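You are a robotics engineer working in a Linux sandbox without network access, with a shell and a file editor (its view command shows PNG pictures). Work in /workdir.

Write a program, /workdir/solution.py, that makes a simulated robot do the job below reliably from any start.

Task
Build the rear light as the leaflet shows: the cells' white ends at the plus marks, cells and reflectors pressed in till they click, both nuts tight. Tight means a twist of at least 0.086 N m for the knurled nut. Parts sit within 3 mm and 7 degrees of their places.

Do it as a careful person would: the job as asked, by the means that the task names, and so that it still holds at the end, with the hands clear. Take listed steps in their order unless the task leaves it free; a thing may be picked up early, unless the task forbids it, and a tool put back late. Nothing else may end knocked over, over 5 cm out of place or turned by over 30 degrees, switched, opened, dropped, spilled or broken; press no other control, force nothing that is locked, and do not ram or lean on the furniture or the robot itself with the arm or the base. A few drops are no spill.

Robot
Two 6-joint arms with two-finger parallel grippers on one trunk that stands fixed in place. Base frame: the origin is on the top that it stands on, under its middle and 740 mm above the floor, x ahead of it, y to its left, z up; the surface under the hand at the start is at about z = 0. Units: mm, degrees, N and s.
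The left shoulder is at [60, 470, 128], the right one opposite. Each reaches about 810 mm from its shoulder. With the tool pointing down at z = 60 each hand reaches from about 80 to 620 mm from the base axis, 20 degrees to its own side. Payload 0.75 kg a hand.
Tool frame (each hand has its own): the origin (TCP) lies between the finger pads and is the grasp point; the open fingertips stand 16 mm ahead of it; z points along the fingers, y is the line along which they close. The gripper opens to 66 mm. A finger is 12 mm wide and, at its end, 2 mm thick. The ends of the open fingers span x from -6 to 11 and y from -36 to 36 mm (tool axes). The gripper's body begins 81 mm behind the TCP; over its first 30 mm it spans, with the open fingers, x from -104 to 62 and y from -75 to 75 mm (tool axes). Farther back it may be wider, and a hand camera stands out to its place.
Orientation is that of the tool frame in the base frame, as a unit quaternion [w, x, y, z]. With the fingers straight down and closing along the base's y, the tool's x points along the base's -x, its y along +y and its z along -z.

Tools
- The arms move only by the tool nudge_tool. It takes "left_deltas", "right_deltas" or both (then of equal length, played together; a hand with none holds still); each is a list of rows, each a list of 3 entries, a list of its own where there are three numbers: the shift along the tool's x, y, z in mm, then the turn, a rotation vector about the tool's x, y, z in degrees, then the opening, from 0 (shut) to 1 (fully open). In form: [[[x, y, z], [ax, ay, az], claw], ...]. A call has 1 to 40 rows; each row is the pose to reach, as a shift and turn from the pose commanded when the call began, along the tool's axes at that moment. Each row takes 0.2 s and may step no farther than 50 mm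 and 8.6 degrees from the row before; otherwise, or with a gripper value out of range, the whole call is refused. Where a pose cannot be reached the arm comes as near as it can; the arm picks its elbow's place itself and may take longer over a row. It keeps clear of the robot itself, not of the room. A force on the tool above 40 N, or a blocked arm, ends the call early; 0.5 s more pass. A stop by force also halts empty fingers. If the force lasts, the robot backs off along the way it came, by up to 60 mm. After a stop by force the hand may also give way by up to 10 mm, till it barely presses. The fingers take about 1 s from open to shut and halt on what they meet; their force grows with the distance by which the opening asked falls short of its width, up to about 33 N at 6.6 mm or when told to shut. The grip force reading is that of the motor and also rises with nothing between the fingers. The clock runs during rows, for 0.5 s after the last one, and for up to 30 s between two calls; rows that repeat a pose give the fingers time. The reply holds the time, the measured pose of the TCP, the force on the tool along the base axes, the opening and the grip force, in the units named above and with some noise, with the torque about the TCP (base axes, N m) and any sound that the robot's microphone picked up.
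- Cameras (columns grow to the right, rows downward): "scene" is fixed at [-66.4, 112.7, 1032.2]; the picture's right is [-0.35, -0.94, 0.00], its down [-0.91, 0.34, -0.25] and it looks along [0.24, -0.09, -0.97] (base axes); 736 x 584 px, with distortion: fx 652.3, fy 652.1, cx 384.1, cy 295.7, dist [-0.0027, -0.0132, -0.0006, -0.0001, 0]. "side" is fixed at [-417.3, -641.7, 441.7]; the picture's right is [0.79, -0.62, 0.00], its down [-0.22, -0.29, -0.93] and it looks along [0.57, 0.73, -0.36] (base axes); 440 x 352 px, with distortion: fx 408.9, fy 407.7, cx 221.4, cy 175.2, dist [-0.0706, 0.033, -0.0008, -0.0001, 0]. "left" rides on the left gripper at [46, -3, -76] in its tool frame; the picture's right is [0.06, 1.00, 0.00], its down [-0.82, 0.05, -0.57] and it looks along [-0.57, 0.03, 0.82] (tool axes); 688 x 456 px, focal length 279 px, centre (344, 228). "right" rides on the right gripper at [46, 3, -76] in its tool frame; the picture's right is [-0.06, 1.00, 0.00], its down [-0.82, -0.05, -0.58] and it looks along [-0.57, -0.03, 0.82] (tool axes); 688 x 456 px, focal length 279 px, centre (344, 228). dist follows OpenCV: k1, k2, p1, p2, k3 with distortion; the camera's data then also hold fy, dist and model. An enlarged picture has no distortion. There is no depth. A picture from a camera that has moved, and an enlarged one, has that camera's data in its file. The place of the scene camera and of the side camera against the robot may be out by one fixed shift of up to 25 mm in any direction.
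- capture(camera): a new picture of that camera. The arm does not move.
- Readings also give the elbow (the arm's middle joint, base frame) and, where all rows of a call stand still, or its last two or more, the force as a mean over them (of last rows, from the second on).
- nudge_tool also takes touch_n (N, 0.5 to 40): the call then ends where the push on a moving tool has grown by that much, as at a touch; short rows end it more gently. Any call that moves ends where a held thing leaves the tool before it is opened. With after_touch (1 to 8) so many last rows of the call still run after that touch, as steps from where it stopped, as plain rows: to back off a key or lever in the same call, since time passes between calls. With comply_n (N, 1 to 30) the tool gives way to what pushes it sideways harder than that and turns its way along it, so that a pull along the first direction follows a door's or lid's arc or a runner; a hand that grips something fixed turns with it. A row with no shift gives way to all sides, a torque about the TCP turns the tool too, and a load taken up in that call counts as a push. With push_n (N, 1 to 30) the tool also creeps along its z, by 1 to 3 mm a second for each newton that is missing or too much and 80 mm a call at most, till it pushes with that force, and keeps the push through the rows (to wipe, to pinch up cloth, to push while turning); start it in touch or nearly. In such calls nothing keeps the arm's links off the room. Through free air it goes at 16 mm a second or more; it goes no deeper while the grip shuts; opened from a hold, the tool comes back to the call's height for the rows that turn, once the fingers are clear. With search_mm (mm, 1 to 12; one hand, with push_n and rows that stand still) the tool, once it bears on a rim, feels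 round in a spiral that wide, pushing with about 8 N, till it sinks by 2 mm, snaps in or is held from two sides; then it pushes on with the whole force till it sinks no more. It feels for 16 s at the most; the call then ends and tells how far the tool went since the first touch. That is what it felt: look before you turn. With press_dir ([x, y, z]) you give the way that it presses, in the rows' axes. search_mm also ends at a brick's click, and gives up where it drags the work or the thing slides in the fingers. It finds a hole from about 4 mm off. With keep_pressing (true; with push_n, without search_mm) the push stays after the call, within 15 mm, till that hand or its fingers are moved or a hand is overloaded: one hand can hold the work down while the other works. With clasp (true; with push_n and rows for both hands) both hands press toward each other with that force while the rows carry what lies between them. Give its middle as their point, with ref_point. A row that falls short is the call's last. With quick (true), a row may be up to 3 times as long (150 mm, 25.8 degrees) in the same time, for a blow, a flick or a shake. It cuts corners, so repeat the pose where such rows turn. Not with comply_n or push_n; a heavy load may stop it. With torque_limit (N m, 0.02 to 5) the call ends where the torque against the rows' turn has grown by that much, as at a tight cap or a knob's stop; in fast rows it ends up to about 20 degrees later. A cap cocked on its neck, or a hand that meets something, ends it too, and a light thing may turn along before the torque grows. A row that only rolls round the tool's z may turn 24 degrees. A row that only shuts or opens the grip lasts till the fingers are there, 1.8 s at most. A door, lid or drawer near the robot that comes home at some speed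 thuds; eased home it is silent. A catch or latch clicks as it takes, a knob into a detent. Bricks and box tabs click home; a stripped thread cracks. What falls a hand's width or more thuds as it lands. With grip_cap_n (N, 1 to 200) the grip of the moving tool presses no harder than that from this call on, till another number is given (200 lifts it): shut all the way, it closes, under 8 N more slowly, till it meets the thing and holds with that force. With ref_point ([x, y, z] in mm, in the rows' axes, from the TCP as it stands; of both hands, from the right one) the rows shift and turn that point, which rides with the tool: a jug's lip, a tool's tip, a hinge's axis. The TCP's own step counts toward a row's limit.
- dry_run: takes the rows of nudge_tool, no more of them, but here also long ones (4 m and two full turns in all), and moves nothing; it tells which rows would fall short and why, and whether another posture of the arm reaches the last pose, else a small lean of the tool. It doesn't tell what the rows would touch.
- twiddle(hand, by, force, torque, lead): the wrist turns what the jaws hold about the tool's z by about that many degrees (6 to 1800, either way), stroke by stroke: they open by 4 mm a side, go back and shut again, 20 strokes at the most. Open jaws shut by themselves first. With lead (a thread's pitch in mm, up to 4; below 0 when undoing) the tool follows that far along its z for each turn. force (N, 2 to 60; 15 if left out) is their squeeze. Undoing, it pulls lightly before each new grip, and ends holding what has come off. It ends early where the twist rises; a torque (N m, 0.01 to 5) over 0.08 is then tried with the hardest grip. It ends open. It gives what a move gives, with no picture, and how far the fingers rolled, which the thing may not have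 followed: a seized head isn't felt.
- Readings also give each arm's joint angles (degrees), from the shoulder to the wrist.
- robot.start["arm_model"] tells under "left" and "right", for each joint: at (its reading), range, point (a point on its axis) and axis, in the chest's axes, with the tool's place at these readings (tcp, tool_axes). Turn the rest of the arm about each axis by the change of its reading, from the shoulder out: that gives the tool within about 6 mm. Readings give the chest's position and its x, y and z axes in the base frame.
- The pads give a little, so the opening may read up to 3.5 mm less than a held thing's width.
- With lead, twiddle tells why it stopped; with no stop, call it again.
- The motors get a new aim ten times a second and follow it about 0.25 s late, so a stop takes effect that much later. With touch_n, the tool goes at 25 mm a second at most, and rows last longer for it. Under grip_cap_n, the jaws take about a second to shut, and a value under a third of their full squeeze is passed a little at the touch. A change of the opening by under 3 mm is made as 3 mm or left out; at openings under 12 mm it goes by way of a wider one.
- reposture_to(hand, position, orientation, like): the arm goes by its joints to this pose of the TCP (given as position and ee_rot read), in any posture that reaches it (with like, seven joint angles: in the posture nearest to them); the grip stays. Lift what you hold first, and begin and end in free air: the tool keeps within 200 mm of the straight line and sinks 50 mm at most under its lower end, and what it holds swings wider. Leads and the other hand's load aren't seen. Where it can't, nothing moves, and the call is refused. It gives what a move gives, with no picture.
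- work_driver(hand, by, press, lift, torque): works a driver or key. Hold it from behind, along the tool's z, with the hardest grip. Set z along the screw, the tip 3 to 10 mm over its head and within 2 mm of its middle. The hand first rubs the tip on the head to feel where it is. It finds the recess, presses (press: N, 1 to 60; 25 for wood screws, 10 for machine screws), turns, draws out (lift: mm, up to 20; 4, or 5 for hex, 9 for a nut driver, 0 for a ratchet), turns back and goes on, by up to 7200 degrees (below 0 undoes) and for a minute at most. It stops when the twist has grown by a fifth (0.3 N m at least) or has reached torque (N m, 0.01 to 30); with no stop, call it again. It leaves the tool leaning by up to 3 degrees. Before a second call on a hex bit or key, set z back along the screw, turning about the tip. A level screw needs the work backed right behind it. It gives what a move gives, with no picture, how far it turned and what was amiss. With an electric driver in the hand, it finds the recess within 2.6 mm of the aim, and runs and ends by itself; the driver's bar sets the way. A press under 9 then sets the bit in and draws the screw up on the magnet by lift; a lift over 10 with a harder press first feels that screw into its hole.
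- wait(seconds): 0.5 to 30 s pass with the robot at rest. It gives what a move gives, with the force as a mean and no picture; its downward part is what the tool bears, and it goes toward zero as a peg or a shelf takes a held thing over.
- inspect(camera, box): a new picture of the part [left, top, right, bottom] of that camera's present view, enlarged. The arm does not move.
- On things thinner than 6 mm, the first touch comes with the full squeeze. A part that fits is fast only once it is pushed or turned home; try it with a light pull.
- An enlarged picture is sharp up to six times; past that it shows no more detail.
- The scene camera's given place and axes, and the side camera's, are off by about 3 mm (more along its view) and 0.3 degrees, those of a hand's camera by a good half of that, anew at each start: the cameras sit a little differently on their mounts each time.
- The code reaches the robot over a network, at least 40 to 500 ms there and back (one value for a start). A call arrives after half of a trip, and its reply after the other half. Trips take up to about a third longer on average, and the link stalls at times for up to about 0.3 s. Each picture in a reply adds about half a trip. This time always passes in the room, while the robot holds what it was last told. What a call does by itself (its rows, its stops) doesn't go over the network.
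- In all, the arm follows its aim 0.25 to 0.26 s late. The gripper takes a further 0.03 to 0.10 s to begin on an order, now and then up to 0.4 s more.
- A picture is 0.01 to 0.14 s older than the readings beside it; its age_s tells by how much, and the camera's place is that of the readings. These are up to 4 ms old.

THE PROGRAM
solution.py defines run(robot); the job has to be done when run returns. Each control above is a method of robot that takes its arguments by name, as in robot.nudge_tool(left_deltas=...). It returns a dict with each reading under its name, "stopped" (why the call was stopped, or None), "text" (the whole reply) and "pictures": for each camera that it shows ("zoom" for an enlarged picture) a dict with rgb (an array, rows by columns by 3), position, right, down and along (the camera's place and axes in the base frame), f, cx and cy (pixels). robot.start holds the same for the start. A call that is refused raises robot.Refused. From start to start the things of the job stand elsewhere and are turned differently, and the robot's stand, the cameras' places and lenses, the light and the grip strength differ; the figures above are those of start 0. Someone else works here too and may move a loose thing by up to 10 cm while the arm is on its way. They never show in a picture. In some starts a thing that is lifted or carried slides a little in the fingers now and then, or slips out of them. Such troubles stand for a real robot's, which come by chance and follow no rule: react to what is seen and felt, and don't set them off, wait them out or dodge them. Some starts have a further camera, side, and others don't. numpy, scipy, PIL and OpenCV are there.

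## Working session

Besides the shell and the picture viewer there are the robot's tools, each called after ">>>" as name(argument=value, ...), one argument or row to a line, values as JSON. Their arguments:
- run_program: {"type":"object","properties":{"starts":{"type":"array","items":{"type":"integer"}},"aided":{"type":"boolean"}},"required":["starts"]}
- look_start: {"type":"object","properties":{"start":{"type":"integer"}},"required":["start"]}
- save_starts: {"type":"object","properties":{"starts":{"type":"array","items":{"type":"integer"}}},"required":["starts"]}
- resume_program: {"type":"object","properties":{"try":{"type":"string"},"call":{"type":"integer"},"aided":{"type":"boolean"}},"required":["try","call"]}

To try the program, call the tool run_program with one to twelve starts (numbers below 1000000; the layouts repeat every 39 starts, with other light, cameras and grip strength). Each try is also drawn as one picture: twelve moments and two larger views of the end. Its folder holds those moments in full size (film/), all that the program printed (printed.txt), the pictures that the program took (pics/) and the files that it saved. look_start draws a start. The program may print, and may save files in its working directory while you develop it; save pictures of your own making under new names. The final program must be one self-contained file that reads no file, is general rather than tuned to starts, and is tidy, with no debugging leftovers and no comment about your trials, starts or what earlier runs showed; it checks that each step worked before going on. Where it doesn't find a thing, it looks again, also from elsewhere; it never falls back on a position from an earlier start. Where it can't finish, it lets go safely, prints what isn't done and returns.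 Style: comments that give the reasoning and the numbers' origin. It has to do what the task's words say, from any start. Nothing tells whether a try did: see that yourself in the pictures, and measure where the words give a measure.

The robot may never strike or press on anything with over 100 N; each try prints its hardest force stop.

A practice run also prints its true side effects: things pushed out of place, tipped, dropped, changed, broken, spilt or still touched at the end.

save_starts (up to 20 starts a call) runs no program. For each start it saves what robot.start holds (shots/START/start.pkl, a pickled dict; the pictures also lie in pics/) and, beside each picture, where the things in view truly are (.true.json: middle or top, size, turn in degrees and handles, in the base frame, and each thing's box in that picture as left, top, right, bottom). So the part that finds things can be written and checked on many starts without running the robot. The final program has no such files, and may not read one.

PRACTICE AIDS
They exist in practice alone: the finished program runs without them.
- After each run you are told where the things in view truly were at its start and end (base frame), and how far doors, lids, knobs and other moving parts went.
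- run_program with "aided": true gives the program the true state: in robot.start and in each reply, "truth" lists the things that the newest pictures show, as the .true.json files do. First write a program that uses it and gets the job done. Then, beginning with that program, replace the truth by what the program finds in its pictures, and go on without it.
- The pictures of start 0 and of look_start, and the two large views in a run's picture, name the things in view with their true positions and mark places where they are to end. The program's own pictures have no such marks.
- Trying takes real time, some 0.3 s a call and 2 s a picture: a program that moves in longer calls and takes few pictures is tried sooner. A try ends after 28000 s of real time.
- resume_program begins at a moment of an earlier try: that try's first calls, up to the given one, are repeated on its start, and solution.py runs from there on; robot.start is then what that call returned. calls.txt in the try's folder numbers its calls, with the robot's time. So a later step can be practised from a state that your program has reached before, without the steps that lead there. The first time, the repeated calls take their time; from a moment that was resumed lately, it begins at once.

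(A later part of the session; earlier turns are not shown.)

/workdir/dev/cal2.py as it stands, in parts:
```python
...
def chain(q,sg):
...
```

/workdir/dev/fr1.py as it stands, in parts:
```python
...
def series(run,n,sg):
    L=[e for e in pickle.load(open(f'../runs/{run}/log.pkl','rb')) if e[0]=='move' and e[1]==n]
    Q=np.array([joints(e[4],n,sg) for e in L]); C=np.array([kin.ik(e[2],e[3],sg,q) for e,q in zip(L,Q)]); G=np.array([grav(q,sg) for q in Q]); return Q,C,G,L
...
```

View /workdir/start0/pics/000_scene.png

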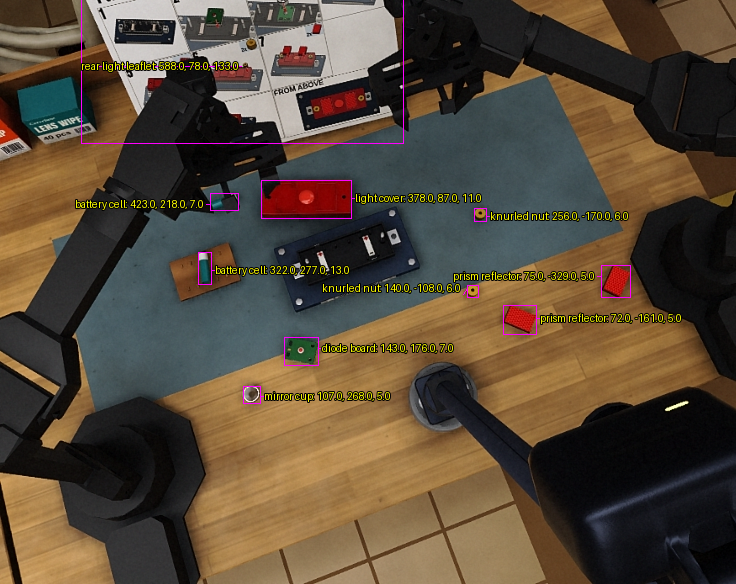

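```bash
cd /workdir && cat solution.py && ls runs/006_start5/pics | head -80 && cat shots/5/pics/000_scene.true.json | head -60; cat runs/006_start5/printed.txt | tail -30
```

```text
import numpy as np, pickle, math
from scipy.spatial.transform import Rotation as Rot
DOWN=np.diag([-1.,1,-1])
def Rz(d): return Rot.from_euler('z',d,degrees=True).as_matrix()
def rv(v): return Rot.from_rotvec(np.array(v,float),degrees=True).as_matrix()
def vec(R): return Rot.from_matrix(R).as_rotvec(degrees=True)
LOG=[]
def strip(r): return {k:v for k,v in r.items() if k!='pictures'}
class Arm:
    def __init__(s,robot,name):
        s.robot=robot; s.name=name; s.read(robot.start); s.cp=s.p.copy(); s.cR=s.R.copy(); s.claw=1
    def read(s,r):
        s.r=r; s.p=np.array(r[s.name+'_position'],float); q=r[s.name+'_ee_rot']; s.R=Rot.from_quat([q[1],q[2],q[3],q[0]]).as_matrix()
        s.q=np.array(r[s.name+'_joint angles']); s.F=np.array(r[s.name+'_ft_force'])
    def rows(s,poses,**kw):
        rows=[[[float(x) for x in s.cR.T@(p-s.cp)],[float(x) for x in vec(s.cR.T@R)],float(c)] for p,R,c in poses]
        r=s.robot.nudge_tool(**{s.name+'_deltas':rows},**kw)
        s.cp,s.cR,s.claw=poses[-1]; s.read(r); LOG.append(('move',s.name,s.cp.copy(),s.cR.copy(),strip(r))); return r
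    def go(s,p,R=None,claw=None,step=30,hold=0,**kw):
        p=np.array(p,float); R=s.cR if R is None else R; claw=s.claw if claw is None else claw
        w=vec(s.cR.T@R); n=max(1,math.ceil(np.linalg.norm(p-s.cp)/step),math.ceil(np.linalg.norm(w)/8))
        return s.rows([(s.cp+(p-s.cp)*i/n,s.cR@rv(w*i/n),claw) for i in range(1,n+1)]+[(p,R,claw)]*hold,**kw)
    def show(s,tag=''):
        print(tag,'t',s.r['time'],'cmd',s.cp.round(1),'err',(s.p-s.cp).round(1),'rot',vec(s.R@s.cR.T).round(1),'q',s.q,'F',s.F,s.r['stopped'])
    def pic(s,box=None):
        r=s.robot.capture(camera=s.name) if box is None else s.robot.inspect(camera=s.name,box=box)
        p=list(r['pictures'].values())[0]; LOG.append(('pic',s.name,box,{k:v for k,v in p.items() if k!='rgb'},strip(s.r))); return p
def save(): pickle.dump(LOG,open('log.pkl','wb'))
def camR(p):
    R=np.array([p['right'],p['down'],p['along']],float).T
    u,s,v=np.linalg.svd(R); return u@v
def proj(p,X):
    c=(np.atleast_2d(X)-np.array(p['position']))@camR(p); return c[:,:2]/c[:,2:]*p['f']+[p['cx'],p['cy']]
def Rx(d): c,s=np.cos(np.radians(d)),np.sin(np.radians(d)); return np.array([[1,0,0],[0,c,-s],[0,s,c]])
def Ry(d): c,s=np.cos(np.radians(d)),np.sin(np.radians(d)); return np.array([[c,0,s],[0,1,0],[-s,0,c]])
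def Rz(d): c,s=np.cos(np.radians(d)),np.sin(np.radians(d)); return np.array([[c,-s,0],[s,c,0],[0,0,1]])
def vec(R): return Rot.from_matrix(R).as_rotvec(degrees=True)
def fk(q,sg,P=(60,470,128,60,300,300,199.7)):
    R=Rz(-sg*q[0])@Ry(q[1]); p=np.array([P[0],sg*P[1],P[2]])+R@[P[3],0,P[4]]
    R=R@Ry(q[2]); p=p+R@[0,0,P[5]]
    R=R@Rz(-sg*q[3])@Ry(q[4])@Rz(-sg*q[5])
    return p+R@[0,0,P[6]],R
def ik(p,R,sg,q0):
    q=np.array(q0,float)
    for it in range(20):
        p0,R0=fk(q,sg); e=np.r_[p-p0,vec(R@R0.T)]
        if abs(e).max()<1e-5: break
        J=np.array([np.r_[(a:=fk(q+1e-3*np.eye(6)[j],sg))[0]-p0,vec(a[1]@R0.T)]/1e-3 for j in range(6)]).T
        q+=np.linalg.solve(J,e)
    return q
def sync(A,p,R):
    sg=1 if A.name=='left' else -1
    q=ik(np.array(p,float),R,sg,A.q[[0,1,3,4,5,6]]); x,y,z,w=Rot.from_matrix(R).as_quat()
    t=A.r['time']
    r=A.robot.reposture_to(hand=A.name,position=[float(v) for v in p],orientation=[float(v) for v in (w,x,y,z)],like=[float(v) for v in np.insert(q,2,0)])
    A.cp=np.array(p,float);A.cR=R;A.read(r);LOG.append(('move',A.name,A.cp.copy(),A.cR.copy(),strip(r))); print('sync',r['time']-t,r['text'].split('\n')[0], [k for k in r if k[:4] not in('left','righ')]); A.show()
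def run(robot):
    rng=np.random.default_rng(int(robot.start['left_position'][0]*10))
    H=np.array([265,-35,0.])
    for name,sg in(('left',1),('right',-1)):
        A=Arm(robot,name); sh=np.array([60,470*sg])
        sync(A,[280,300*sg,200],DOWN)
        n=0; last=None
        while n<26:
            p=H+[rng.uniform(-130,90),sg*rng.uniform(-80,260),rng.uniform(105,210)]
            if np.linalg.norm(p[:2]-sh)>585: continue
            d=H-p; yaw=np.degrees(np.arctan2(d[1],d[0]))+rng.uniform(-30,30) if np.linalg.norm(d[:2])>50 else rng.uniform(-90,90)
            R=rv(rng.normal(0,3,3))@Rz(yaw)@DOWN
            q=ik(p,R,sg,[60,20,70,0,90,60]); q[5]=(q[5]+180)%360-180
            if abs(q[5])>160 or q[4]>122: continue
            if p[0]<190 and abs(p[1])<170: continue
            qc=ik(A.cp,A.cR,sg,A.q[[0,1,3,4,5,6]])
            m=int(max(2,np.ceil(abs(q-qc).max()/6),np.ceil(np.linalg.norm(p-A.cp)/25),np.ceil(abs(q[5]-qc[5]-q[0]+qc[0])/7)))
            for k0 in range(0,m,40): A.rows([fk(qc+(q-qc)*i/m,sg)+(1,) for i in range(k0+1,min(m,k0+40)+1)])
            A.pic(); n+=1
            if n%3==0:
                A.rows([fk(q+rng.normal(0,1.5,6)*[.7,.6,.6,1,1,1],sg)+(1,)]*2); A.pic()
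        sync(A,[270,60*sg,130],DOWN); q=ik(A.cp,A.cR,sg,A.q[[0,1,3,4,5,6]]); v=np.ones(6); d=np.zeros(6)
        for i in range(90):
            v=np.where(abs(d)>2.6,-np.sign(d),v*np.where(rng.random(6)<.08,-1,1)); d+=v*rng.uniform(.1,.7,6)*(rng.random(6)<(1 if i<45 else .4))
            A.rows([fk(q+d,sg)+(1,)])
            if i%6==5: A.pic()
        A.go([250,400*sg,200],DOWN)
    save()
000_left.json
000_left.png
000_right.json
000_right.png
000_scene.json
000_scene.png
000_side.json
000_side.png
005_left.json
005_left.png
006_zoom.json
006_zoom.png
010_left.json
010_left.png
011_zoom.json
011_zoom.png
016_left.json
016_left.png
017_zoom.json
017_zoom.png
021_left.json
021_left.png
022_zoom.json
022_zoom.png
028_left.json
028_left.png
029_zoom.json
029_zoom.png
033_left.json
033_left.png
034_zoom.json
034_zoom.png
039_left.json
039_left.png
040_zoom.json
040_zoom.png
048_right.json
048_right.png
049_zoom.json
049_zoom.png
054_right.json
054_right.png
055_zoom.json
055_zoom.png
060_right.json
060_right.png
061_zoom.json
061_zoom.png
065_right.json
065_right.png
066_zoom.json
066_zoom.png
071_right.json
071_right.png
072_zoom.json
072_zoom.png
077_right.json
077_right.png
078_zoom.json
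078_zoom.png
083_right.json
083_right.png
084_zoom.json
084_zoom.png
089_right.json
089_right.png
090_zoom.json
090_zoom.png
093_right.json
093_right.png
096_right.json
096_right.png
098_right.json
098_right.png
100_right.json
100_right.png
103_right.json
103_right.png
104_zoom.json
104_zoom.png
{"time_s": 0.0, "things": [{"name": "diode board", "centre": [61.0, -161.0, 7.0], "size": [34.0, 46.0, 14.0], "yaw": -14.0, "tilt": 0, "foot_top_z": [0.0, 14.0], "box": [451, 320, 478, 342]}, {"name": "mirror cup", "centre": [172.0, -18.0, 5.0], "size": [24.0, 24.0, 10.0], "yaw": 110.0, "tilt": 0, "foot_top_z": [0.0, 11.0], "box": [379, 276, 391, 290]}, {"name": "light cover", "centre": [371.0, -207.0, 11.0], "size": [144.0, 58.0, 22.0], "yaw": -99.0, "tilt": 0, "foot_top_z": [0.0, 22.0], "box": [431, 164, 503, 198]}, {"name": "battery cell", "centre": [334.0, 123.0, 12.0], "size": [14.0, 50.0, 14.0], "yaw": -155.0, "tilt": 11, "foot_top_z": [0.0, 24.0], "box": [296, 204, 320, 219]}, {"name": "prism reflector", "centre": [149.0, -309.0, 5.0], "size": [29.0, 44.0, 10.0], "yaw": -176.0, "tilt": 0, "foot_top_z": [0.0, 10.0], "box": [520, 272, 546, 290]}, {"name": "knurled nut", "centre": [77.0, -25.0, 6.0], "size": [18.0, 18.0, 11.0], "yaw": 160.0, "tilt": 0, "foot_top_z": [0.0, 11.0], "box": [388, 325, 398, 335]}, {"name": "battery cell", "centre": [381.0, -15.0, 7.0], "size": [14.0, 50.0, 14.0], "yaw": -160.0, "tilt": 0, "foot_top_z": [0.0, 14.0], "box": [361, 177, 386, 193]}, {"name": "prism reflector", "centre": [290.0, -336.0, 5.0], "size": [29.0, 44.0, 10.0], "yaw": 132.0, "tilt": 0, "foot_top_z": [0.0, 10.0], "box": [522, 200, 548, 225]}, {"name": "knurled nut", "centre": [196.0, -211.0, 6.0], "size": [18.0, 18.0, 11.0], "yaw": -30.0, "tilt": 0, "foot_top_z": [0.0, 11.0], "box":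 [476, 257, 485, 268]}, {"name": "carrier clip box", "centre": [660.0, 450.0, 55.0], "size": [110.0, 60.0, 110.0], "yaw": -88.0, "tilt": 0, "foot_top_z": [0.0, 110.0], "box": [99, 38, 175, 102]}, {"name": "lens wipe box", "centre": [660.0, 325.0, 38.0], "size": [90.0, 60.0, 75.0], "yaw": -94.0, "tilt": 0, "foot_top_z": [0.0, 75.0], "box": [173, 47, 228, 94]}]}66.0
50.0
33.0
16.0
0.0
```

```bash
cd /workdir && cat dev/ba2.py dev/ba3.py dev/cal1.py dev/cal3.py dev/fr1.py dev/fr2.py dev/mo.py
```

```text
from shapes_p import *; import geo,pickle,glob,time
from scipy.optimize import least_squares
np.set_printoptions(linewidth=200,suppress=True,precision=2)
fs=sorted(glob.glob('../runs/006_start5/pics/*right.png'))[-5:]
V=[View(geo.load(f)) for f in fs]; T=inverse(mount(-1))
O={66:[(307,97),(335,198),(1088,50),(1071,155),(0,200),(258,440),(1400,113),(1197,440)],33:[(497,86),(515,190),(890,61),(883,165),(0,283),(465,440),(1400,203),(963,440)],16:[(597,81),(609,186),(789,67),(787,170),(0,352),(574,440),(1400,273),(851,440)]}
def res(x):
    r=[]
    for w,o in O.items():
        o=(np.array(o)+.5)/4-.5+[174,150]
        P=lambda X,s:V[0].project(carry(T,np.array([X[0],s*(w/2+X[1])+x[6],X[2]])))
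        for k,s in((0,-1),(2,1)):
            r+=list(P(x[:3],s)-o[k])+list(P(x[3:6],s)-o[k+1])
            for a,b,pt in ((x[:3]+[0,1.5,0],[x[7],x[8],-20],o[4+k]),(x[3:6],[x[9],x[10],-25],o[5+k])):
                a,b=P(a,s),P(b,s); t=unit(b-a); r.append(t[0]*(pt-a)[1]-t[1]*(pt-a)[0])
    return np.array(r)
r=least_squares(res,[6,0,16,-5,0,16,0,14,22,-8,0]); print(r.x,abs(r.fun).max()); x=r.x
D=dict(PF,x1=x[0],x0=x[3],y0=(x[1]+x[4])/2,zt=(x[2]+x[5])/2,bx=x[9],by=x[10],ox=x[7],oy=x[8],tx=x[0],ty=1.5+x[1])
T=T@pose((0,x[6],0))
items=[[T,[v],dict(w=w)] for v,w in zip(V,(66,49.5,33,16.5,0))]
montage([draw(fingers(D,**k),T,vs[0]) for T,vs,k in items],2,'a.png')
out=[]
for s in range(39):
    d=geo.start(s)
    for n,sg in(('left',1),('right',-1)):
        v=View(d['pictures'][n]); T0=inverse(mount(sg)); free=freedom(np.eye(4),(1.5,1.5,2),(.15,.15,.15),T0[:3,3])
        f=search(fingers(D),T0,[v],free); g=gap(inverse(f.pose),mount(sg)); out.append(np.r_[g,f.share])
        if s in(0,1,5): print(s,n,g,f.share)
out=np.array(out); print(np.median(out[::2],0),np.median(out[1::2],0),out.std(0),out[:,6].min()); print(D)
from shapes_p import *; import geo,pickle,glob,time
np.set_printoptions(linewidth=200,suppress=True,precision=2)
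def pair(n): return [View(geo.load(f'../runs/006_start5/pics/{n:03d}_zoom.png')),View(geo.load(glob.glob(f'../runs/006_start5/pics/{n-1:03d}_*.png')[0]))]
ims=[]
for name,make,D,fixed,P,ns,sc in (('board',board,PB,['hx','z0'],pose((61,-161,0),yaw=76),(72,78),7),('refl',reflector,PR,['hx','z0'],pose((290,-336,0),yaw=42),(49,),6),('cover',cover,PC,['hy','z0'],pose((371,-207,0),yaw=-9),(55,61),6),('nut',nut,PN,['z','z0'],pose((196,-211,0)),(66,),7),('cup',cup,PU,['R','z0'],pose((172,-18,0)),(40,),7),('cell',cell,PE,['a','b'],pose((381,-15,7),yaw=-70),(34,22),8)):
    items=[]
    for n in ns+(None,):
        vs=pair(n) if n else [View(geo.load(f'../runs/004_start5/pics/{sc:03d}_zoom.png'))]
        T=inverse(vs[0].pose)@P; t=time.time()
        free=np.c_[freedom(T,(8,8,3),(2,2,4),T[:3,3])]
        if name=='cell' and n==22: vs=vs[1:]
        f=search(make(D),T,vs[::-1],free); f=refine(make(D),f.pose,vs,free); print(name,n,f.share,f.count,round(time.time()-t,2)); items.append([f.pose,vs])
    D=bundle(make,D,fixed,items,(6,6,4,3,2,2,2))
    ims+=[draw(make(D),T,vs[0]) for T,vs in items[:len(ns)]]
montage(ims,3,'a.png',.75)
from shapes_p import *; import geo,pickle,glob,time,kin,sys
np.set_printoptions(linewidth=200,suppress=True,precision=2)
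HS=holder(PH); FS=fingers(PF); ims=[]
for run in ('007_start5','007_start12','007_start29'):
    L=[e for e in pickle.load(open(f'../runs/{run}/log.pkl','rb'))]; fs=sorted(glob.glob(f'../runs/{run}/pics/*.png'))[4:]
    pics=[e for e in L if e[0]=='pic']; assert len(pics)==len(fs)
    out=[]; M={}
    for n,sg in(('left',1),('right',-1)):
        g=[]
        for e,f in [x for x in zip(pics,fs) if x[0][1]==n][:10]:
            T0=inverse(mount(sg)); r=search(FS,T0,[View(geo.load(f))],freedom(np.eye(4),(1.5,1.5,2),(.15,.15,.15),T0[:3,3])); g.append(gap(inverse(r.pose),mount(sg)))
        M[n]=displaced(mount(sg),np.median(g,0)); print(n,np.median(g,0),np.std(g,0))
    for e,f in zip(pics,fs):
        n=e[1]; sg=1 if n=='left' else -1
        v=View(geo.load(f),finger_outlines(66,M[n])); tool=v.pose@inverse(mount(sg)); cam=tool@M[n]
        T=inverse(cam)@pose((315 if run=='007_start12' else 265,-35,0)); free=freedom(inverse(M[n]),(8,8,6),(3,3,3),T[:3,3])
        r=search(HS,T,[v],free); r=refine(HS,r.pose,[v],free*3)
        true=pose((315 if run=='007_start12' else 265,-35,0))@inverse(r.pose)@inverse(M[n])
        out.append(dict(n=n,read=tool,true=true,share=r.share,count=r.count,r=e[4],cov=r.covariance,cam=r.pose,f=f,M=M[n]))
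        if 0 and len(out)%4==0 and len(out)%50<36: print(n,tool[:3,3],gap(true,tool),round(r.share,2),r.count)
        if run=='007_start12' and len(out)%11==0: ims.append(draw(HS,r.pose,v))
    print(np.sort([o['share'] for o in out])[:12])
    pickle.dump(out,open(f'cal_{run}.pkl','wb'))
montage(ims,3,'a.png',.7)
from cal2 import *
def skew(v): return np.array([[0,-v[2],v[1]],[v[2],0,-v[0]],[-v[1],v[0],0]])
for run in ('007_start5','007_start12','007_start29'):
    out=pickle.load(open(f'cal_{run}.pkl','rb')); H=pose((315 if run=='007_start12' else 265,-35,0))
    for n,sg in(('left',1),('right',-1)):
        O=[o for o in out if o['n']==n and o['share']>.7]
        rows=[];es=[];W=[];Q=[];SD=[]
        for o in O:
            q=kin.ik(o['read'][:3,3],o['read'][:3,:3],sg,np.array(o['r'][n+'_joint angles'])[[0,1,3,4,5,6]]); T,J,ax,pt=chain(q,sg); g=grav(q,sg)
            Hf=freedom(H,(1,1,1),(1,1,1),T[:3,3]); Tf=freedom(T,(1,1,1),(1,1,0),T[:3,3])
            R=(o['true']@o['M'])[:3,:3]; G=np.eye(6); G[:3,3:]=-skew(T[:3,3]-H[:3,3])*DEG; G=G@np.kron(np.eye(2),R)
            C=G@o['cov']@G.T*1.0+np.diag([.15,.15,.15,.03,.03,.03])**2
            lk=np.c_[np.r_[unit(pt[2]-pt[1]),0,0,0],np.r_[unit(pt[3]-pt[2]),0,0,0]]
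            rows.append(np.c_[J,J[:,1]*g[1],J[:,2]*g[2],J[:,4]*g[4],J[:,3]*g[3],Hf,Tf,lk]); es.append(gap(o['true'],o['read'])); Q.append(q); W.append(np.linalg.inv(np.linalg.cholesky(C))); SD.append(np.sqrt(np.diag(C)))
        A=np.array(rows);e=np.array(es); W=np.array(W); SD=np.array(SD); good=SD[:,3:5].max(1)<np.percentile(SD[:,3:5].max(1),50); o=1e-4
        for name,pr in (('off',[3]*6+[o]*4+[8,8,3,o,o,o]+[o]*7),('off+g',[3]*6+[1]*4+[8,8,3,o,o,o]+[o]*7),('+base',[3]*6+[1]*4+[8,8,3,.5,.5,o]+[o]*7),('+tool',[3]*6+[1]*4+[8,8,3,.5,.5,o]+[1,1,1,.3,.3,o,o]),('+link',[3]*6+[1]*4+[8,8,3,.5,.5,o]+[1,1,1,.3,.3,2,2])):
            pr=np.array(pr); B=(W@A).reshape(-1,A.shape[2]); b=(W@e[:,:,None]).ravel(); x=np.linalg.solve(B.T@B+np.diag(1/pr**2),B.T@b); r=e-A@x
            print(run[4:],n[0],name,' '.join(f'{v:.2f}' for v in x if abs(v)>1e-3),'| chi',(b-B@x).std().round(2),r[good].std(0))
        print('   sd',np.median(SD[good],0))
from cal2 import *
def joints(r,n,sg):
    p,R,q=kin.rd(r,n); T,J,_,_=chain(q,sg); e=gap(pose(p,R),T); w=1/np.array([.07,.07,.07,.04,.04,.04])
    A=np.vstack([J*w[:,None],np.eye(6)/.04]); return q+np.linalg.lstsq(A,np.r_[e*w,np.zeros(6)],rcond=None)[0]
def series(run,n,sg):
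    L=[e for e in pickle.load(open(f'../runs/{run}/log.pkl','rb')) if e[0]=='move' and e[1]==n]
    Q=np.array([joints(e[4],n,sg) for e in L]); C=np.array([kin.ik(e[2],e[3],sg,q) for e,q in zip(L,Q)]); G=np.array([grav(q,sg) for q in Q]); return Q,C,G,L
if __name__=='__main__':
  img=np.full((1200,1500,3),255,np.uint8)
  for k,(run,n,sg) in enumerate((('007_start5','left',1),('007_start5','right',-1),('007_start12','left',1),('007_start29','right',-1))):
    Q,C,G,L=series(run,n,sg)
    for j in range(6):
        ox,oy=j*250+125,k*300+150; cv2.line(img,(ox-120,oy),(ox+120,oy),(200,200,200)); cv2.line(img,(ox,oy-140),(ox,oy+140),(200,200,200))
        for t in(-2,-1,1,2): cv2.line(img,(ox-120,oy-t*50),(ox+120,oy-t*50),(235,235,235))
        c0=C[-92,j]
        P=np.c_[ox+(C[-91:-1,j]-c0)*35,oy-(Q[-91:-1,j]-C[-91:-1,j])*50].astype(int)
        for i in range(len(P)-1): cv2.line(img,tuple(P[i]),tuple(P[i+1]),(0,0,220) if P[i+1,0]>P[i,0] else (220,0,0),1,cv2.LINE_AA); cv2.circle(img,tuple(P[i]),2,(0,0,0),-1)
    if k==0:
        for i in range(1,36): print(C[i].round(),(C[i]-C[i-1]).round(),Q[i]-C[i],G[i][[1,2,4]])
  cv2.imwrite('a.png',img)
from fr1 import *
for run in ('007_start5','007_start29'):
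    out=pickle.load(open(f'cal_{run}.pkl','rb'))
    G=[]
    for o in out:
        p,R,q=kin.rd(o['r'],o['n']); G.append(gap(o['read'],pose(p,R)))
    G=np.array(G); print(G[:30].std(0),G[36:49].std(0),abs(G).max(0))
Q,C,G,L=series('007_start5','left',1)
for i in range(len(Q)-40,len(Q)-1): print(C[i]-C[i-1],Q[i]-Q[i-1],Q[i]-C[i],np.array(L[i][4]['left_position'])-L[i][2])
import cv2,sys,numpy as np,glob
# usage: mo.py out ncols scale files...
out,nc,sc=sys.argv[1],int(sys.argv[2]),float(sys.argv[3])
ims=[]
for f in sys.argv[4:]:
    i=cv2.imread(f); 
    i=(255*(i/255.)**0.7).astype(np.uint8)
    i=cv2.resize(i,(int(688*sc),int(688*sc*i.shape[0]/i.shape[1])),interpolation=cv2.INTER_AREA); cv2.putText(i,f.split('/')[-1][:-4],(4,14),0,.45,(0,255,255),1); ims.append(i)
H=max(i.shape[0] for i in ims); ims=[np.pad(i,((0,H-i.shape[0]),(0,0),(0,0))) for i in ims]
while len(ims)%nc: ims.append(ims[0]*0)
cv2.imwrite(out,np.vstack([np.hstack(ims[k:k+nc]) for k in range(0,len(ims),nc)]))
```

```bash
cd /workdir && python3 dev/mo.py dev/a.png 3 0.75 runs/006_start5/pics/{005_left,006_zoom,011_zoom,017_zoom,034_zoom,040_zoom,049_zoom,055_zoom,061_zoom,066_zoom,072_zoom,078_zoom}.png; ls runs/004_start5/pics
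```

```text
000_left.json
000_left.png
000_right.json
000_right.png
000_scene.json
000_scene.png
000_side.json
000_side.png
001_zoom.json
001_zoom.png
002_zoom.json
002_zoom.png
003_zoom.json
003_zoom.png
004_zoom.json
004_zoom.png
005_zoom.json
005_zoom.png
006_zoom.json
006_zoom.png
007_zoom.json
007_zoom.png
008_zoom.json
008_zoom.png
009_left.json
009_left.png
010_zoom.json
010_zoom.png
```

View /workdir/dev/a.png

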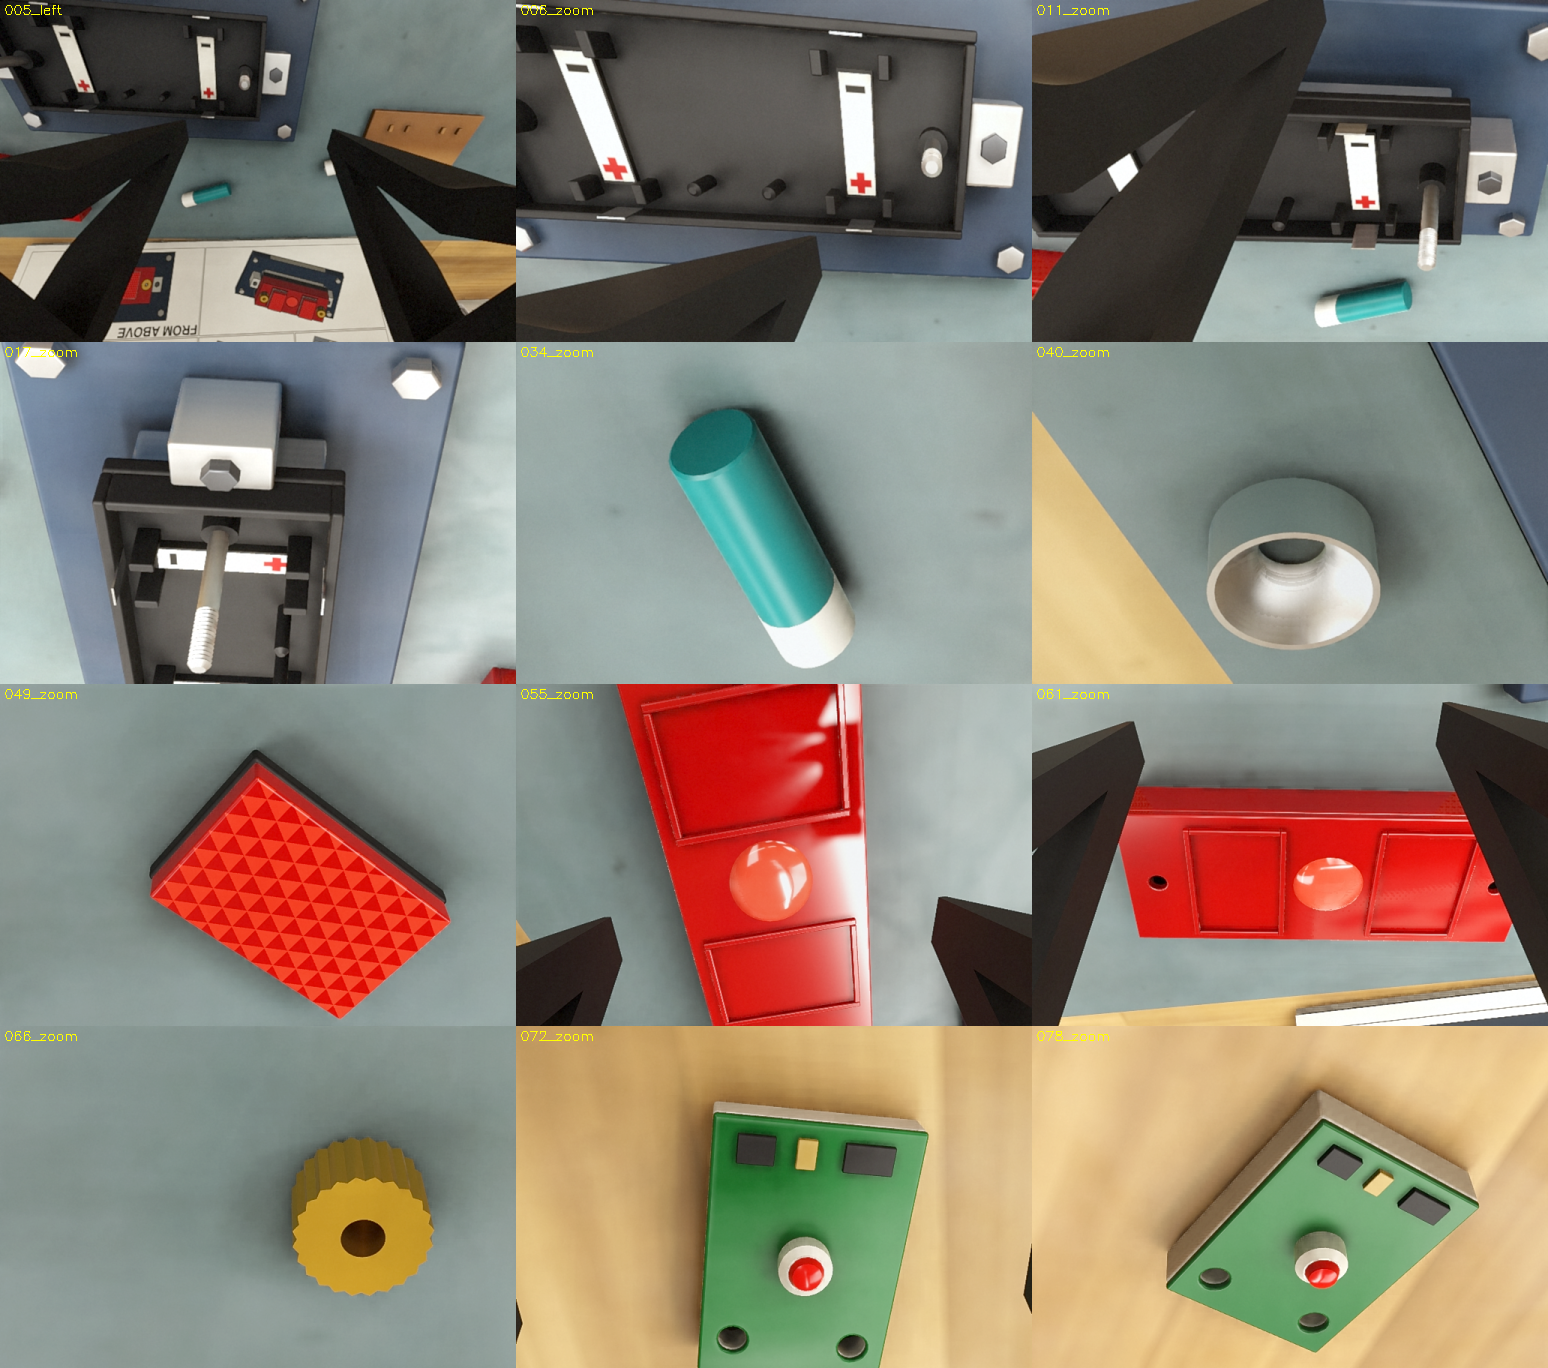

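```bash
cd /workdir && python3 dev/mo.py dev/a.png 3 0.75 runs/004_start5/pics/00[1-8]_zoom.png runs/004_start5/pics/010_zoom.png; python3 dev/mo.py dev/b.png 2 1.0 runs/002_start1/pics/*zoom.png; ls runs/002_start1/pics
```

```text
000_left.json
000_left.png
000_right.json
000_right.png
000_scene.json
000_scene.png
000_side.json
000_side.png[ WARN:0@0.007] global loadsave.cpp:275 findDecoder imread_('runs/002_start1/pics/*zoom.png'): can't open/read file: check file path/integrity
Traceback (most recent call last):
  File "/workdir/dev/mo.py", line 7, in <module>
    i=(255*(i/255.)**0.7).astype(np.uint8)
            ~^~~~~
TypeError: unsupported operand type(s) for /: 'NoneType' and 'float'
```

View /workdir/dev/a.png

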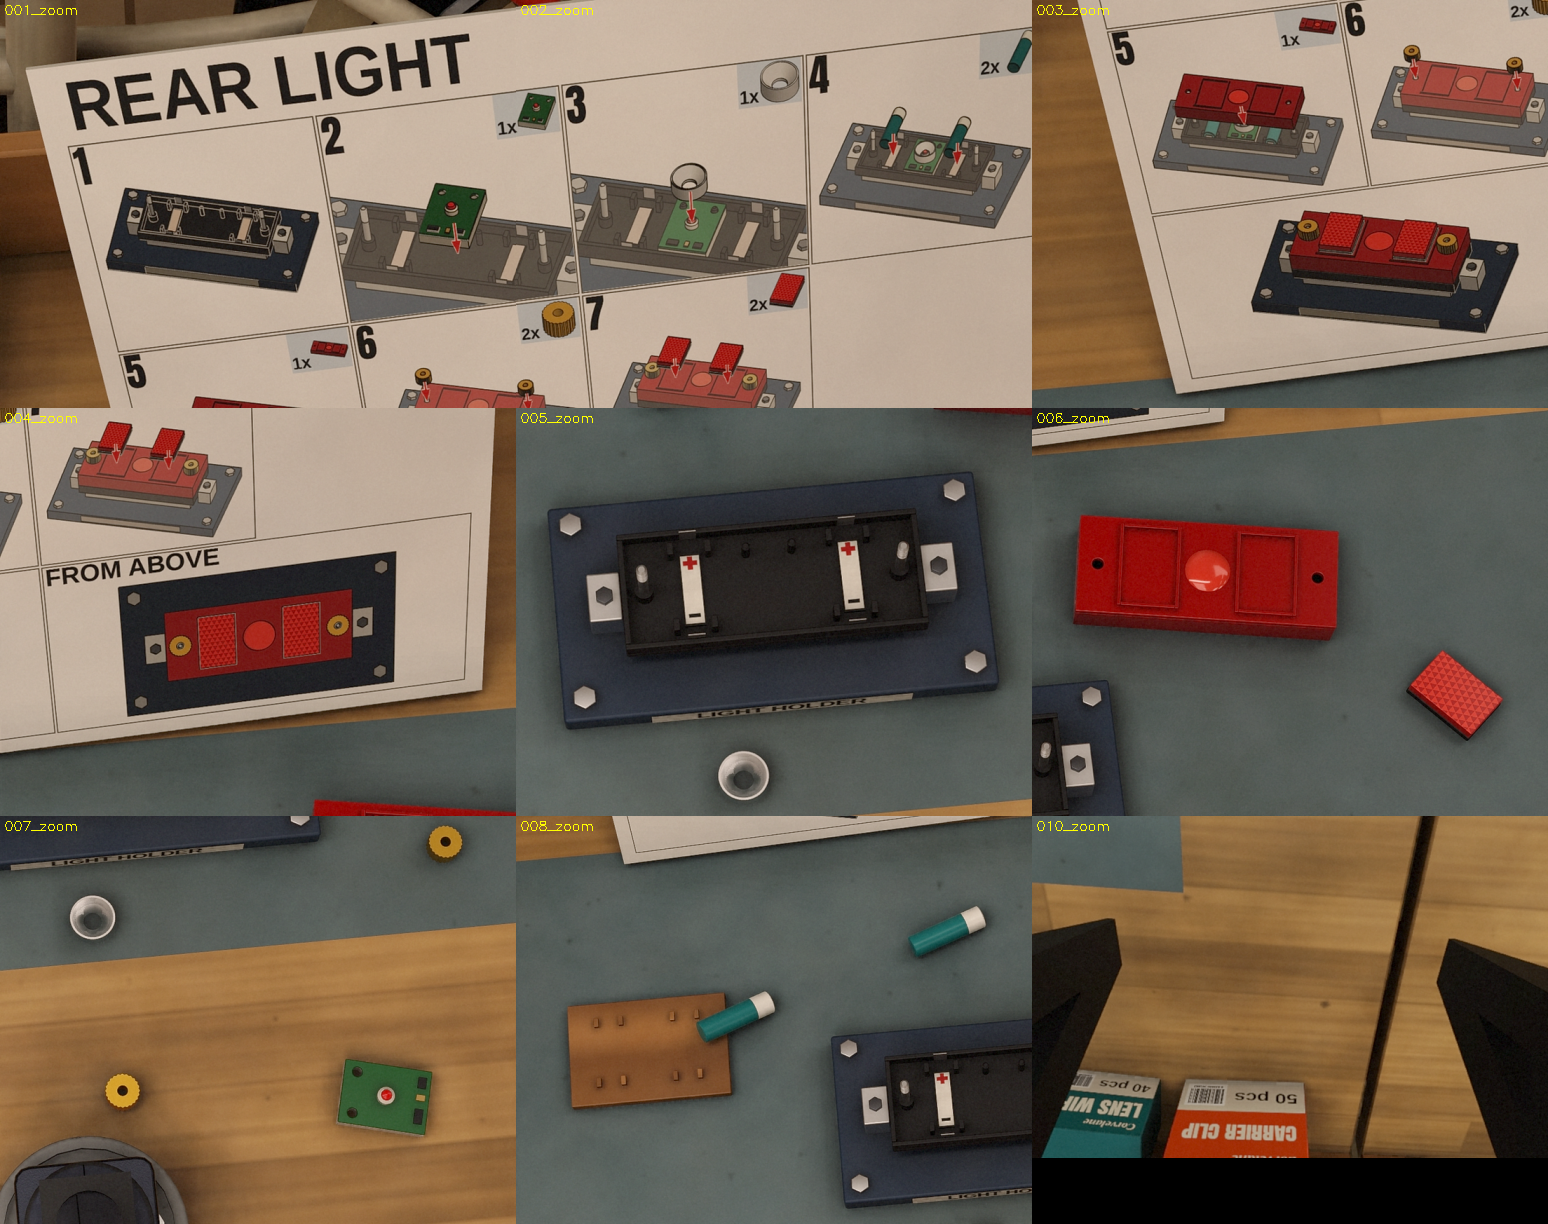

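```bash
cd /workdir/dev && cat > st1.py <<'EOF'
from fr1 import *
for run,n,sg in (('007_start5','left',1),('007_start5','right',-1),('007_start12','left',1),('007_start12','right',-1),('007_start29','left',1),('007_start29','right',-1)):
    Q,C,G,L=series(run,n,sg)
    tau=np.array([chain(q,sg)[1].T@np.r_[np.array(e[4][n+'_ft_force'])/DEG/1000,e[4][n+'_torque']] for q,e in zip(Q,L)])
    ok=np.abs(Q-C).max(1)<4
    print(run,n,ok.sum())
    for j in range(6):
        A=np.c_[(Q-C)[:,j],G[:,j],np.ones(len(Q))][ok]; x=np.linalg.lstsq(A,tau[ok,j],rcond=None)[0]
        print('  j',j,'K Nm/rad %.1f'%(x[0]/DEG),'g',x[1].round(3),'c',x[2].round(2),'res',(tau[ok,j]-A@x).std().round(3),'sd',tau[ok,j].std().round(3))
EOF
python3 st1.py; python3 fr1.py
```

```text
007_start5 left 127
  j 0 K Nm/rad 18.5 g 0.0 c -0.02 res 0.275 sd 0.279
  j 1 K Nm/rad 22.5 g 0.142 c -0.82 res 1.069 sd 1.1
  j 2 K Nm/rad 227.2 g 4.284 c -15.48 res 1.922 sd 2.581
  j 3 K Nm/rad 18.7 g 0.63 c -0.0 res 0.11 sd 0.128
  j 4 K Nm/rad -25.2 g 18.062 c -0.17 res 1.809 sd 1.872
  j 5 K Nm/rad 2.0 g 0.0 c 0.0 res 0.028 sd 0.029
007_start5 right 127
  j 0 K Nm/rad 17.7 g 0.0 c -0.01 res 0.252 sd 0.258
  j 1 K Nm/rad 49.6 g 0.242 c -1.97 res 1.243 sd 1.387
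  j 2 K Nm/rad 260.9 g -5.39 c 15.56 res 1.775 sd 2.715
  j 3 K Nm/rad 21.1 g -1.421 c -0.02 res 0.115 sd 0.137
  j 4 K Nm/rad -6.5 g -5.903 c -0.43 res 1.728 sd 1.736
  j 5 K Nm/rad 2.1 g 0.0 c 0.0 res 0.036 sd 0.037
007_start12 left 127
  j 0 K Nm/rad 35.4 g 0.0 c 0.02 res 0.238 sd 0.257
  j 1 K Nm/rad 52.9 g 0.201 c -1.63 res 1.16 sd 1.297
  j 2 K Nm/rad 292.5 g -2.817 c 6.9 res 1.487 sd 2.556
  j 3 K Nm/rad 16.4 g 1.335 c -0.0 res 0.13 sd 0.141
  j 4 K Nm/rad 14.5 g -29.6 c -0.37 res 1.568 sd 1.679
  j 5 K Nm/rad 1.9 g 0.0 c -0.0 res 0.028 sd 0.029
007_start12 right 128
  j 0 K Nm/rad 30.4 g 0.0 c -0.01 res 0.218 sd 0.243
  j 1 K Nm/rad 55.2 g 0.148 c -1.41 res 0.946 sd 1.115
  j 2 K Nm/rad 275.0 g 4.427 c -15.6 res 1.642 sd 2.338
  j 3 K Nm/rad 18.0 g 2.074 c -0.0 res 0.111 sd 0.134
  j 4 K Nm/rad -43.3 g 1.238 c -0.01 res 1.57 sd 1.579
  j 5 K Nm/rad 2.2 g 0.0 c -0.0 res 0.026 sd 0.027
007_start29 left 126
  j 0 K Nm/rad 33.2 g 0.0 c -0.0 res 0.236 sd 0.264
  j 1 K Nm/rad 16.7 g 0.17 c -0.89 res 0.977 sd 1.0
  j 2 K Nm/rad 279.8 g 3.71 c -13.57 res 1.587 sd 2.648
  j 3 K Nm/rad 17.1 g -0.182 c 0.02 res 0.142 sd 0.152
  j 4 K Nm/rad -53.9 g 22.579 c 0.25 res 1.766 sd 1.838
  j 5 K Nm/rad 2.1 g 0.0 c 0.0 res 0.03 sd 0.032
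007_start29 right 127
  j 0 K Nm/rad 22.2 g 0.0 c 0.0 res 0.238 sd 0.245
  j 1 K Nm/rad 76.9 g 0.099 c -1.56 res 1.167 sd 1.39
  j 2 K Nm/rad 273.3 g 5.524 c -19.45 res 1.767 sd 2.537
  j 3 K Nm/rad 20.2 g 0.957 c -0.03 res 0.126 sd 0.142
  j 4 K Nm/rad 104.5 g 8.446 c -0.09 res 1.464 sd 1.556
  j 5 K Nm/rad 2.5 g 0.0 c -0.0 res 0.024 sd 0.026
[ 61.  -8. 121.   1.  60.  15.] [ 24.   7.   9.   1. -24. -23.] [-0.13  0.1  -0.07 -0.18  0.65  0.4 ] [3.38 3.05 0.06]
[ 61.  30.  59.  -1.  93. -49.] [ -0.  38. -62.  -2.  33. -64.] [-0.06  0.25  0.88 -0.13 -0.05  0.17] [ 6.78  3.21 -0.03]
[ 41.  12.  88.   5.  84. -49.] [-20. -17.  29.   6. -10.   1.] [-0.    1.62  0.16 -0.17  0.07 -0.32] [ 5.42  3.11 -0.05]
[ 42.  12.  89.   3.  86. -50.] [ 1. -0.  1. -2.  3. -1.] [ 0.04  1.63 -0.03 -0.06 -0.12  0.18] [ 5.37  3.09 -0.08]
[  58.   39.   46.    3.   89. -131.] [ 15.  27. -42.   0.   3. -81.] [ 0.14  0.05  1.36 -0.14 -0.25  0.35] [7.45 3.27 0.04]
[ 58.  -3. 111.  -3.  74. -49.] [  1. -42.  65.  -6. -15.  82.] [-0.09  1.23  0.11  0.05  0.26 -0.21] [ 3.92  3.01 -0.04]
[ 61.  27.  57.  -2.  95. -64.] [  2.  30. -54.   2.  21. -15.] [-0.2   0.56  0.59 -0.1   0.04  0.27] [ 6.62  3.22 -0.01]
[ 60.  27.  56.  -1.  98. -67.] [-1. -0. -1.  1.  2. -2.] [ 0.1   0.97  0.82 -0.25 -0.24  0.23] [ 6.61  3.2  -0.02]
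[64.  2. 94. -0. 84.  3.] [  4. -24.  38.   1. -14.  70.] [-0.25  1.65  0.12  0.06  0.12 -0.31] [ 4.61  3.19 -0.02]
[ 49.  14.  93.   1.  72. -77.] [-15.  12.  -1.   2. -12. -80.] [-0.04  0.35  0.7  -0.07 -0.04  0.15] [ 5.45  3.07 -0.  ]
[ 63.  22.  71.  -6.  87. -56.] [ 14.   8. -22.  -7.  15.  21.] [-0.13  0.25  1.12  0.37 -0.49 -0.5 ] [ 6.21  3.22 -0.01]
[ 64.  23.  70.  -6.  87. -54.] [ 1.  1. -1. -0. -0.  2.] [-0.17  0.58  0.44 -0.04  0.03 -0.15] [ 6.32  3.22 -0.01]
[61. 36. 44.  5. 97. 76.] [ -3.  13. -26.  11.  10. 130.] [ 0.01  0.48  0.6   0.02  0.01 -0.25] [7.24 3.22 0.02]
[ 48.  15.  92.  -1.  78. -55.] [ -13.  -21.   48.   -6.  -19. -132.] [0.03 1.65 0.1  0.05 0.13 0.26] [ 5.54  2.99 -0.07]
[68. 39. 46. -2. 97.  3.] [ 20.  24. -46.  -2.  19.  58.] [-0.07  0.16  1.62  0.18 -0.81 -0.38] [ 7.37  3.2  -0.03]
[68. 41. 44. -3. 99.  3.] [-1.  2. -2. -1.  2. -0.] [-0.1   0.13  1.46  0.29 -0.6  -0.06] [ 7.48  3.18 -0.05]
[ 55.  33.  63.   5.  90. -47.] [-12.  -9.  18.   8.  -9. -49.] [-0.03  2.31 -0.2  -0.08  0.37  0.21] [ 7.04  3.14 -0.07]
[ 74.  48.  26.   1. 108.  81.] [ 18.  15. -36.  -4.  17. 128.] [ 0.11  1.36 -1.05 -0.12  0.87 -0.24] [ 7.79  3.09 -0.02]
[ 57.  23.  66.  -1.  91. -36.] [ -17.  -24.   39.   -2.  -17. -117.] [ 0.14  1.69  0.47 -0.11 -0.18  0.17] [ 6.43  3.22 -0.01]
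[ 59.  23.  66.  -2.  91. -34.] [ 2. -0.  1. -1.  0.  2.] [-0.02  1.72  0.44  0.09 -0.29 -0.42] [ 6.42  3.21 -0.02]
[ 73. -12. 126.  -3.  69.  31.] [ 15. -35.  60.  -1. -21.  65.] [-0.34  1.27 -0.39  0.04  0.17 -0.56] [ 2.95  2.9  -0.04]
[ 62. -14. 111.  -5.  77.   6.] [-11.  -2. -15.  -1.   8. -24.] [ 0.59  1.    1.17 -0.06 -0.29  0.83] [3.11 3.23 0.03]
[ 58.  19.  76.  -3.  82. -47.] [ -4.  33. -35.   1.   5. -54.] [ 0.18  0.3   1.04 -0.03 -0.08  0.16] [5.99 3.23 0.01]
[ 57.  19.  76.  -5.  82. -47.] [-1.  0.  0. -2.  0.  1.] [ 0.08  0.42  0.61  0.17 -0.05 -0.18] [6.   3.23 0.01]
[ 46.  11.  91.  -1.  77. -33.] [-12.  -8.  15.   4.  -5.  14.] [-0.06  1.61  0.09 -0.04  0.2  -0.33] [ 5.32  3.14 -0.01]
[ 60.  38.  40.   7.  98. -10.] [ 15.  28. -50.   8.  21.  23.] [ 0.05  0.18  1.38 -0.19 -0.33 -0.2 ] [7.34 3.21 0.02]
[  61.   37.   51.   -1.   92. -108.] [  1.  -1.  11.  -9.  -6. -98.] [-0.12  1.72 -0.69  0.2   0.64  0.45] [ 7.36  3.22 -0.02]
[  58.   38.   51.   -2.   93. -108.] [-3.  1. -0. -0.  1.  0.] [-0.15  0.61  0.2   0.02 -0.21 -0.14] [ 7.36  3.21 -0.02]
[ 55.  35.  54.   5.  95. -76.] [-3. -4.  3.  7.  2. 32.] [ 0.12  2.39 -0.34 -0.39 -0.12 -0.42] [ 7.22  3.18 -0.06]
[ 51.  24.  74.   2.  85. -86.] [ -4. -11.  20.  -4. -10. -10.] [ 0.09  2.16  0.07 -0.16  0.03  0.34] [ 6.44  3.14 -0.05]
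[ 60.  29.  56.  -0.  94. -48.] [  9.   5. -18.  -2.   9.  38.] [-0.11  0.3   1.04  0.01 -0.38 -0.55] [6.76 3.23 0.  ]
[ 58.  31.  56.  -0.  96. -47.] [-2.  2.  0. -0.  2.  1.] [-0.21  0.87 -0.08  0.17  0.19 -0.16] [ 6.9   3.2  -0.04]
[70. 28. 69. -0. 88.  3.] [13. -3. 14. -0. -8. 50.] [-0.02  1.77  0.4   0.06  0.07 -0.18] [ 6.65  3.13 -0.07]
[74. 33. 51. -7. 98. 41.] [  4.   5. -18.  -7.  10.  38.] [-0.14  0.09  1.42  0.16 -0.58 -0.4 ] [ 6.97  3.2  -0.03]
[63. 22. 79.  0. 79. 63.] [-11. -11.  28.   7. -18.  22.] [-0.02  1.95 -0.05 -0.21  0.33 -0.41] [ 6.22  3.14 -0.02]
```

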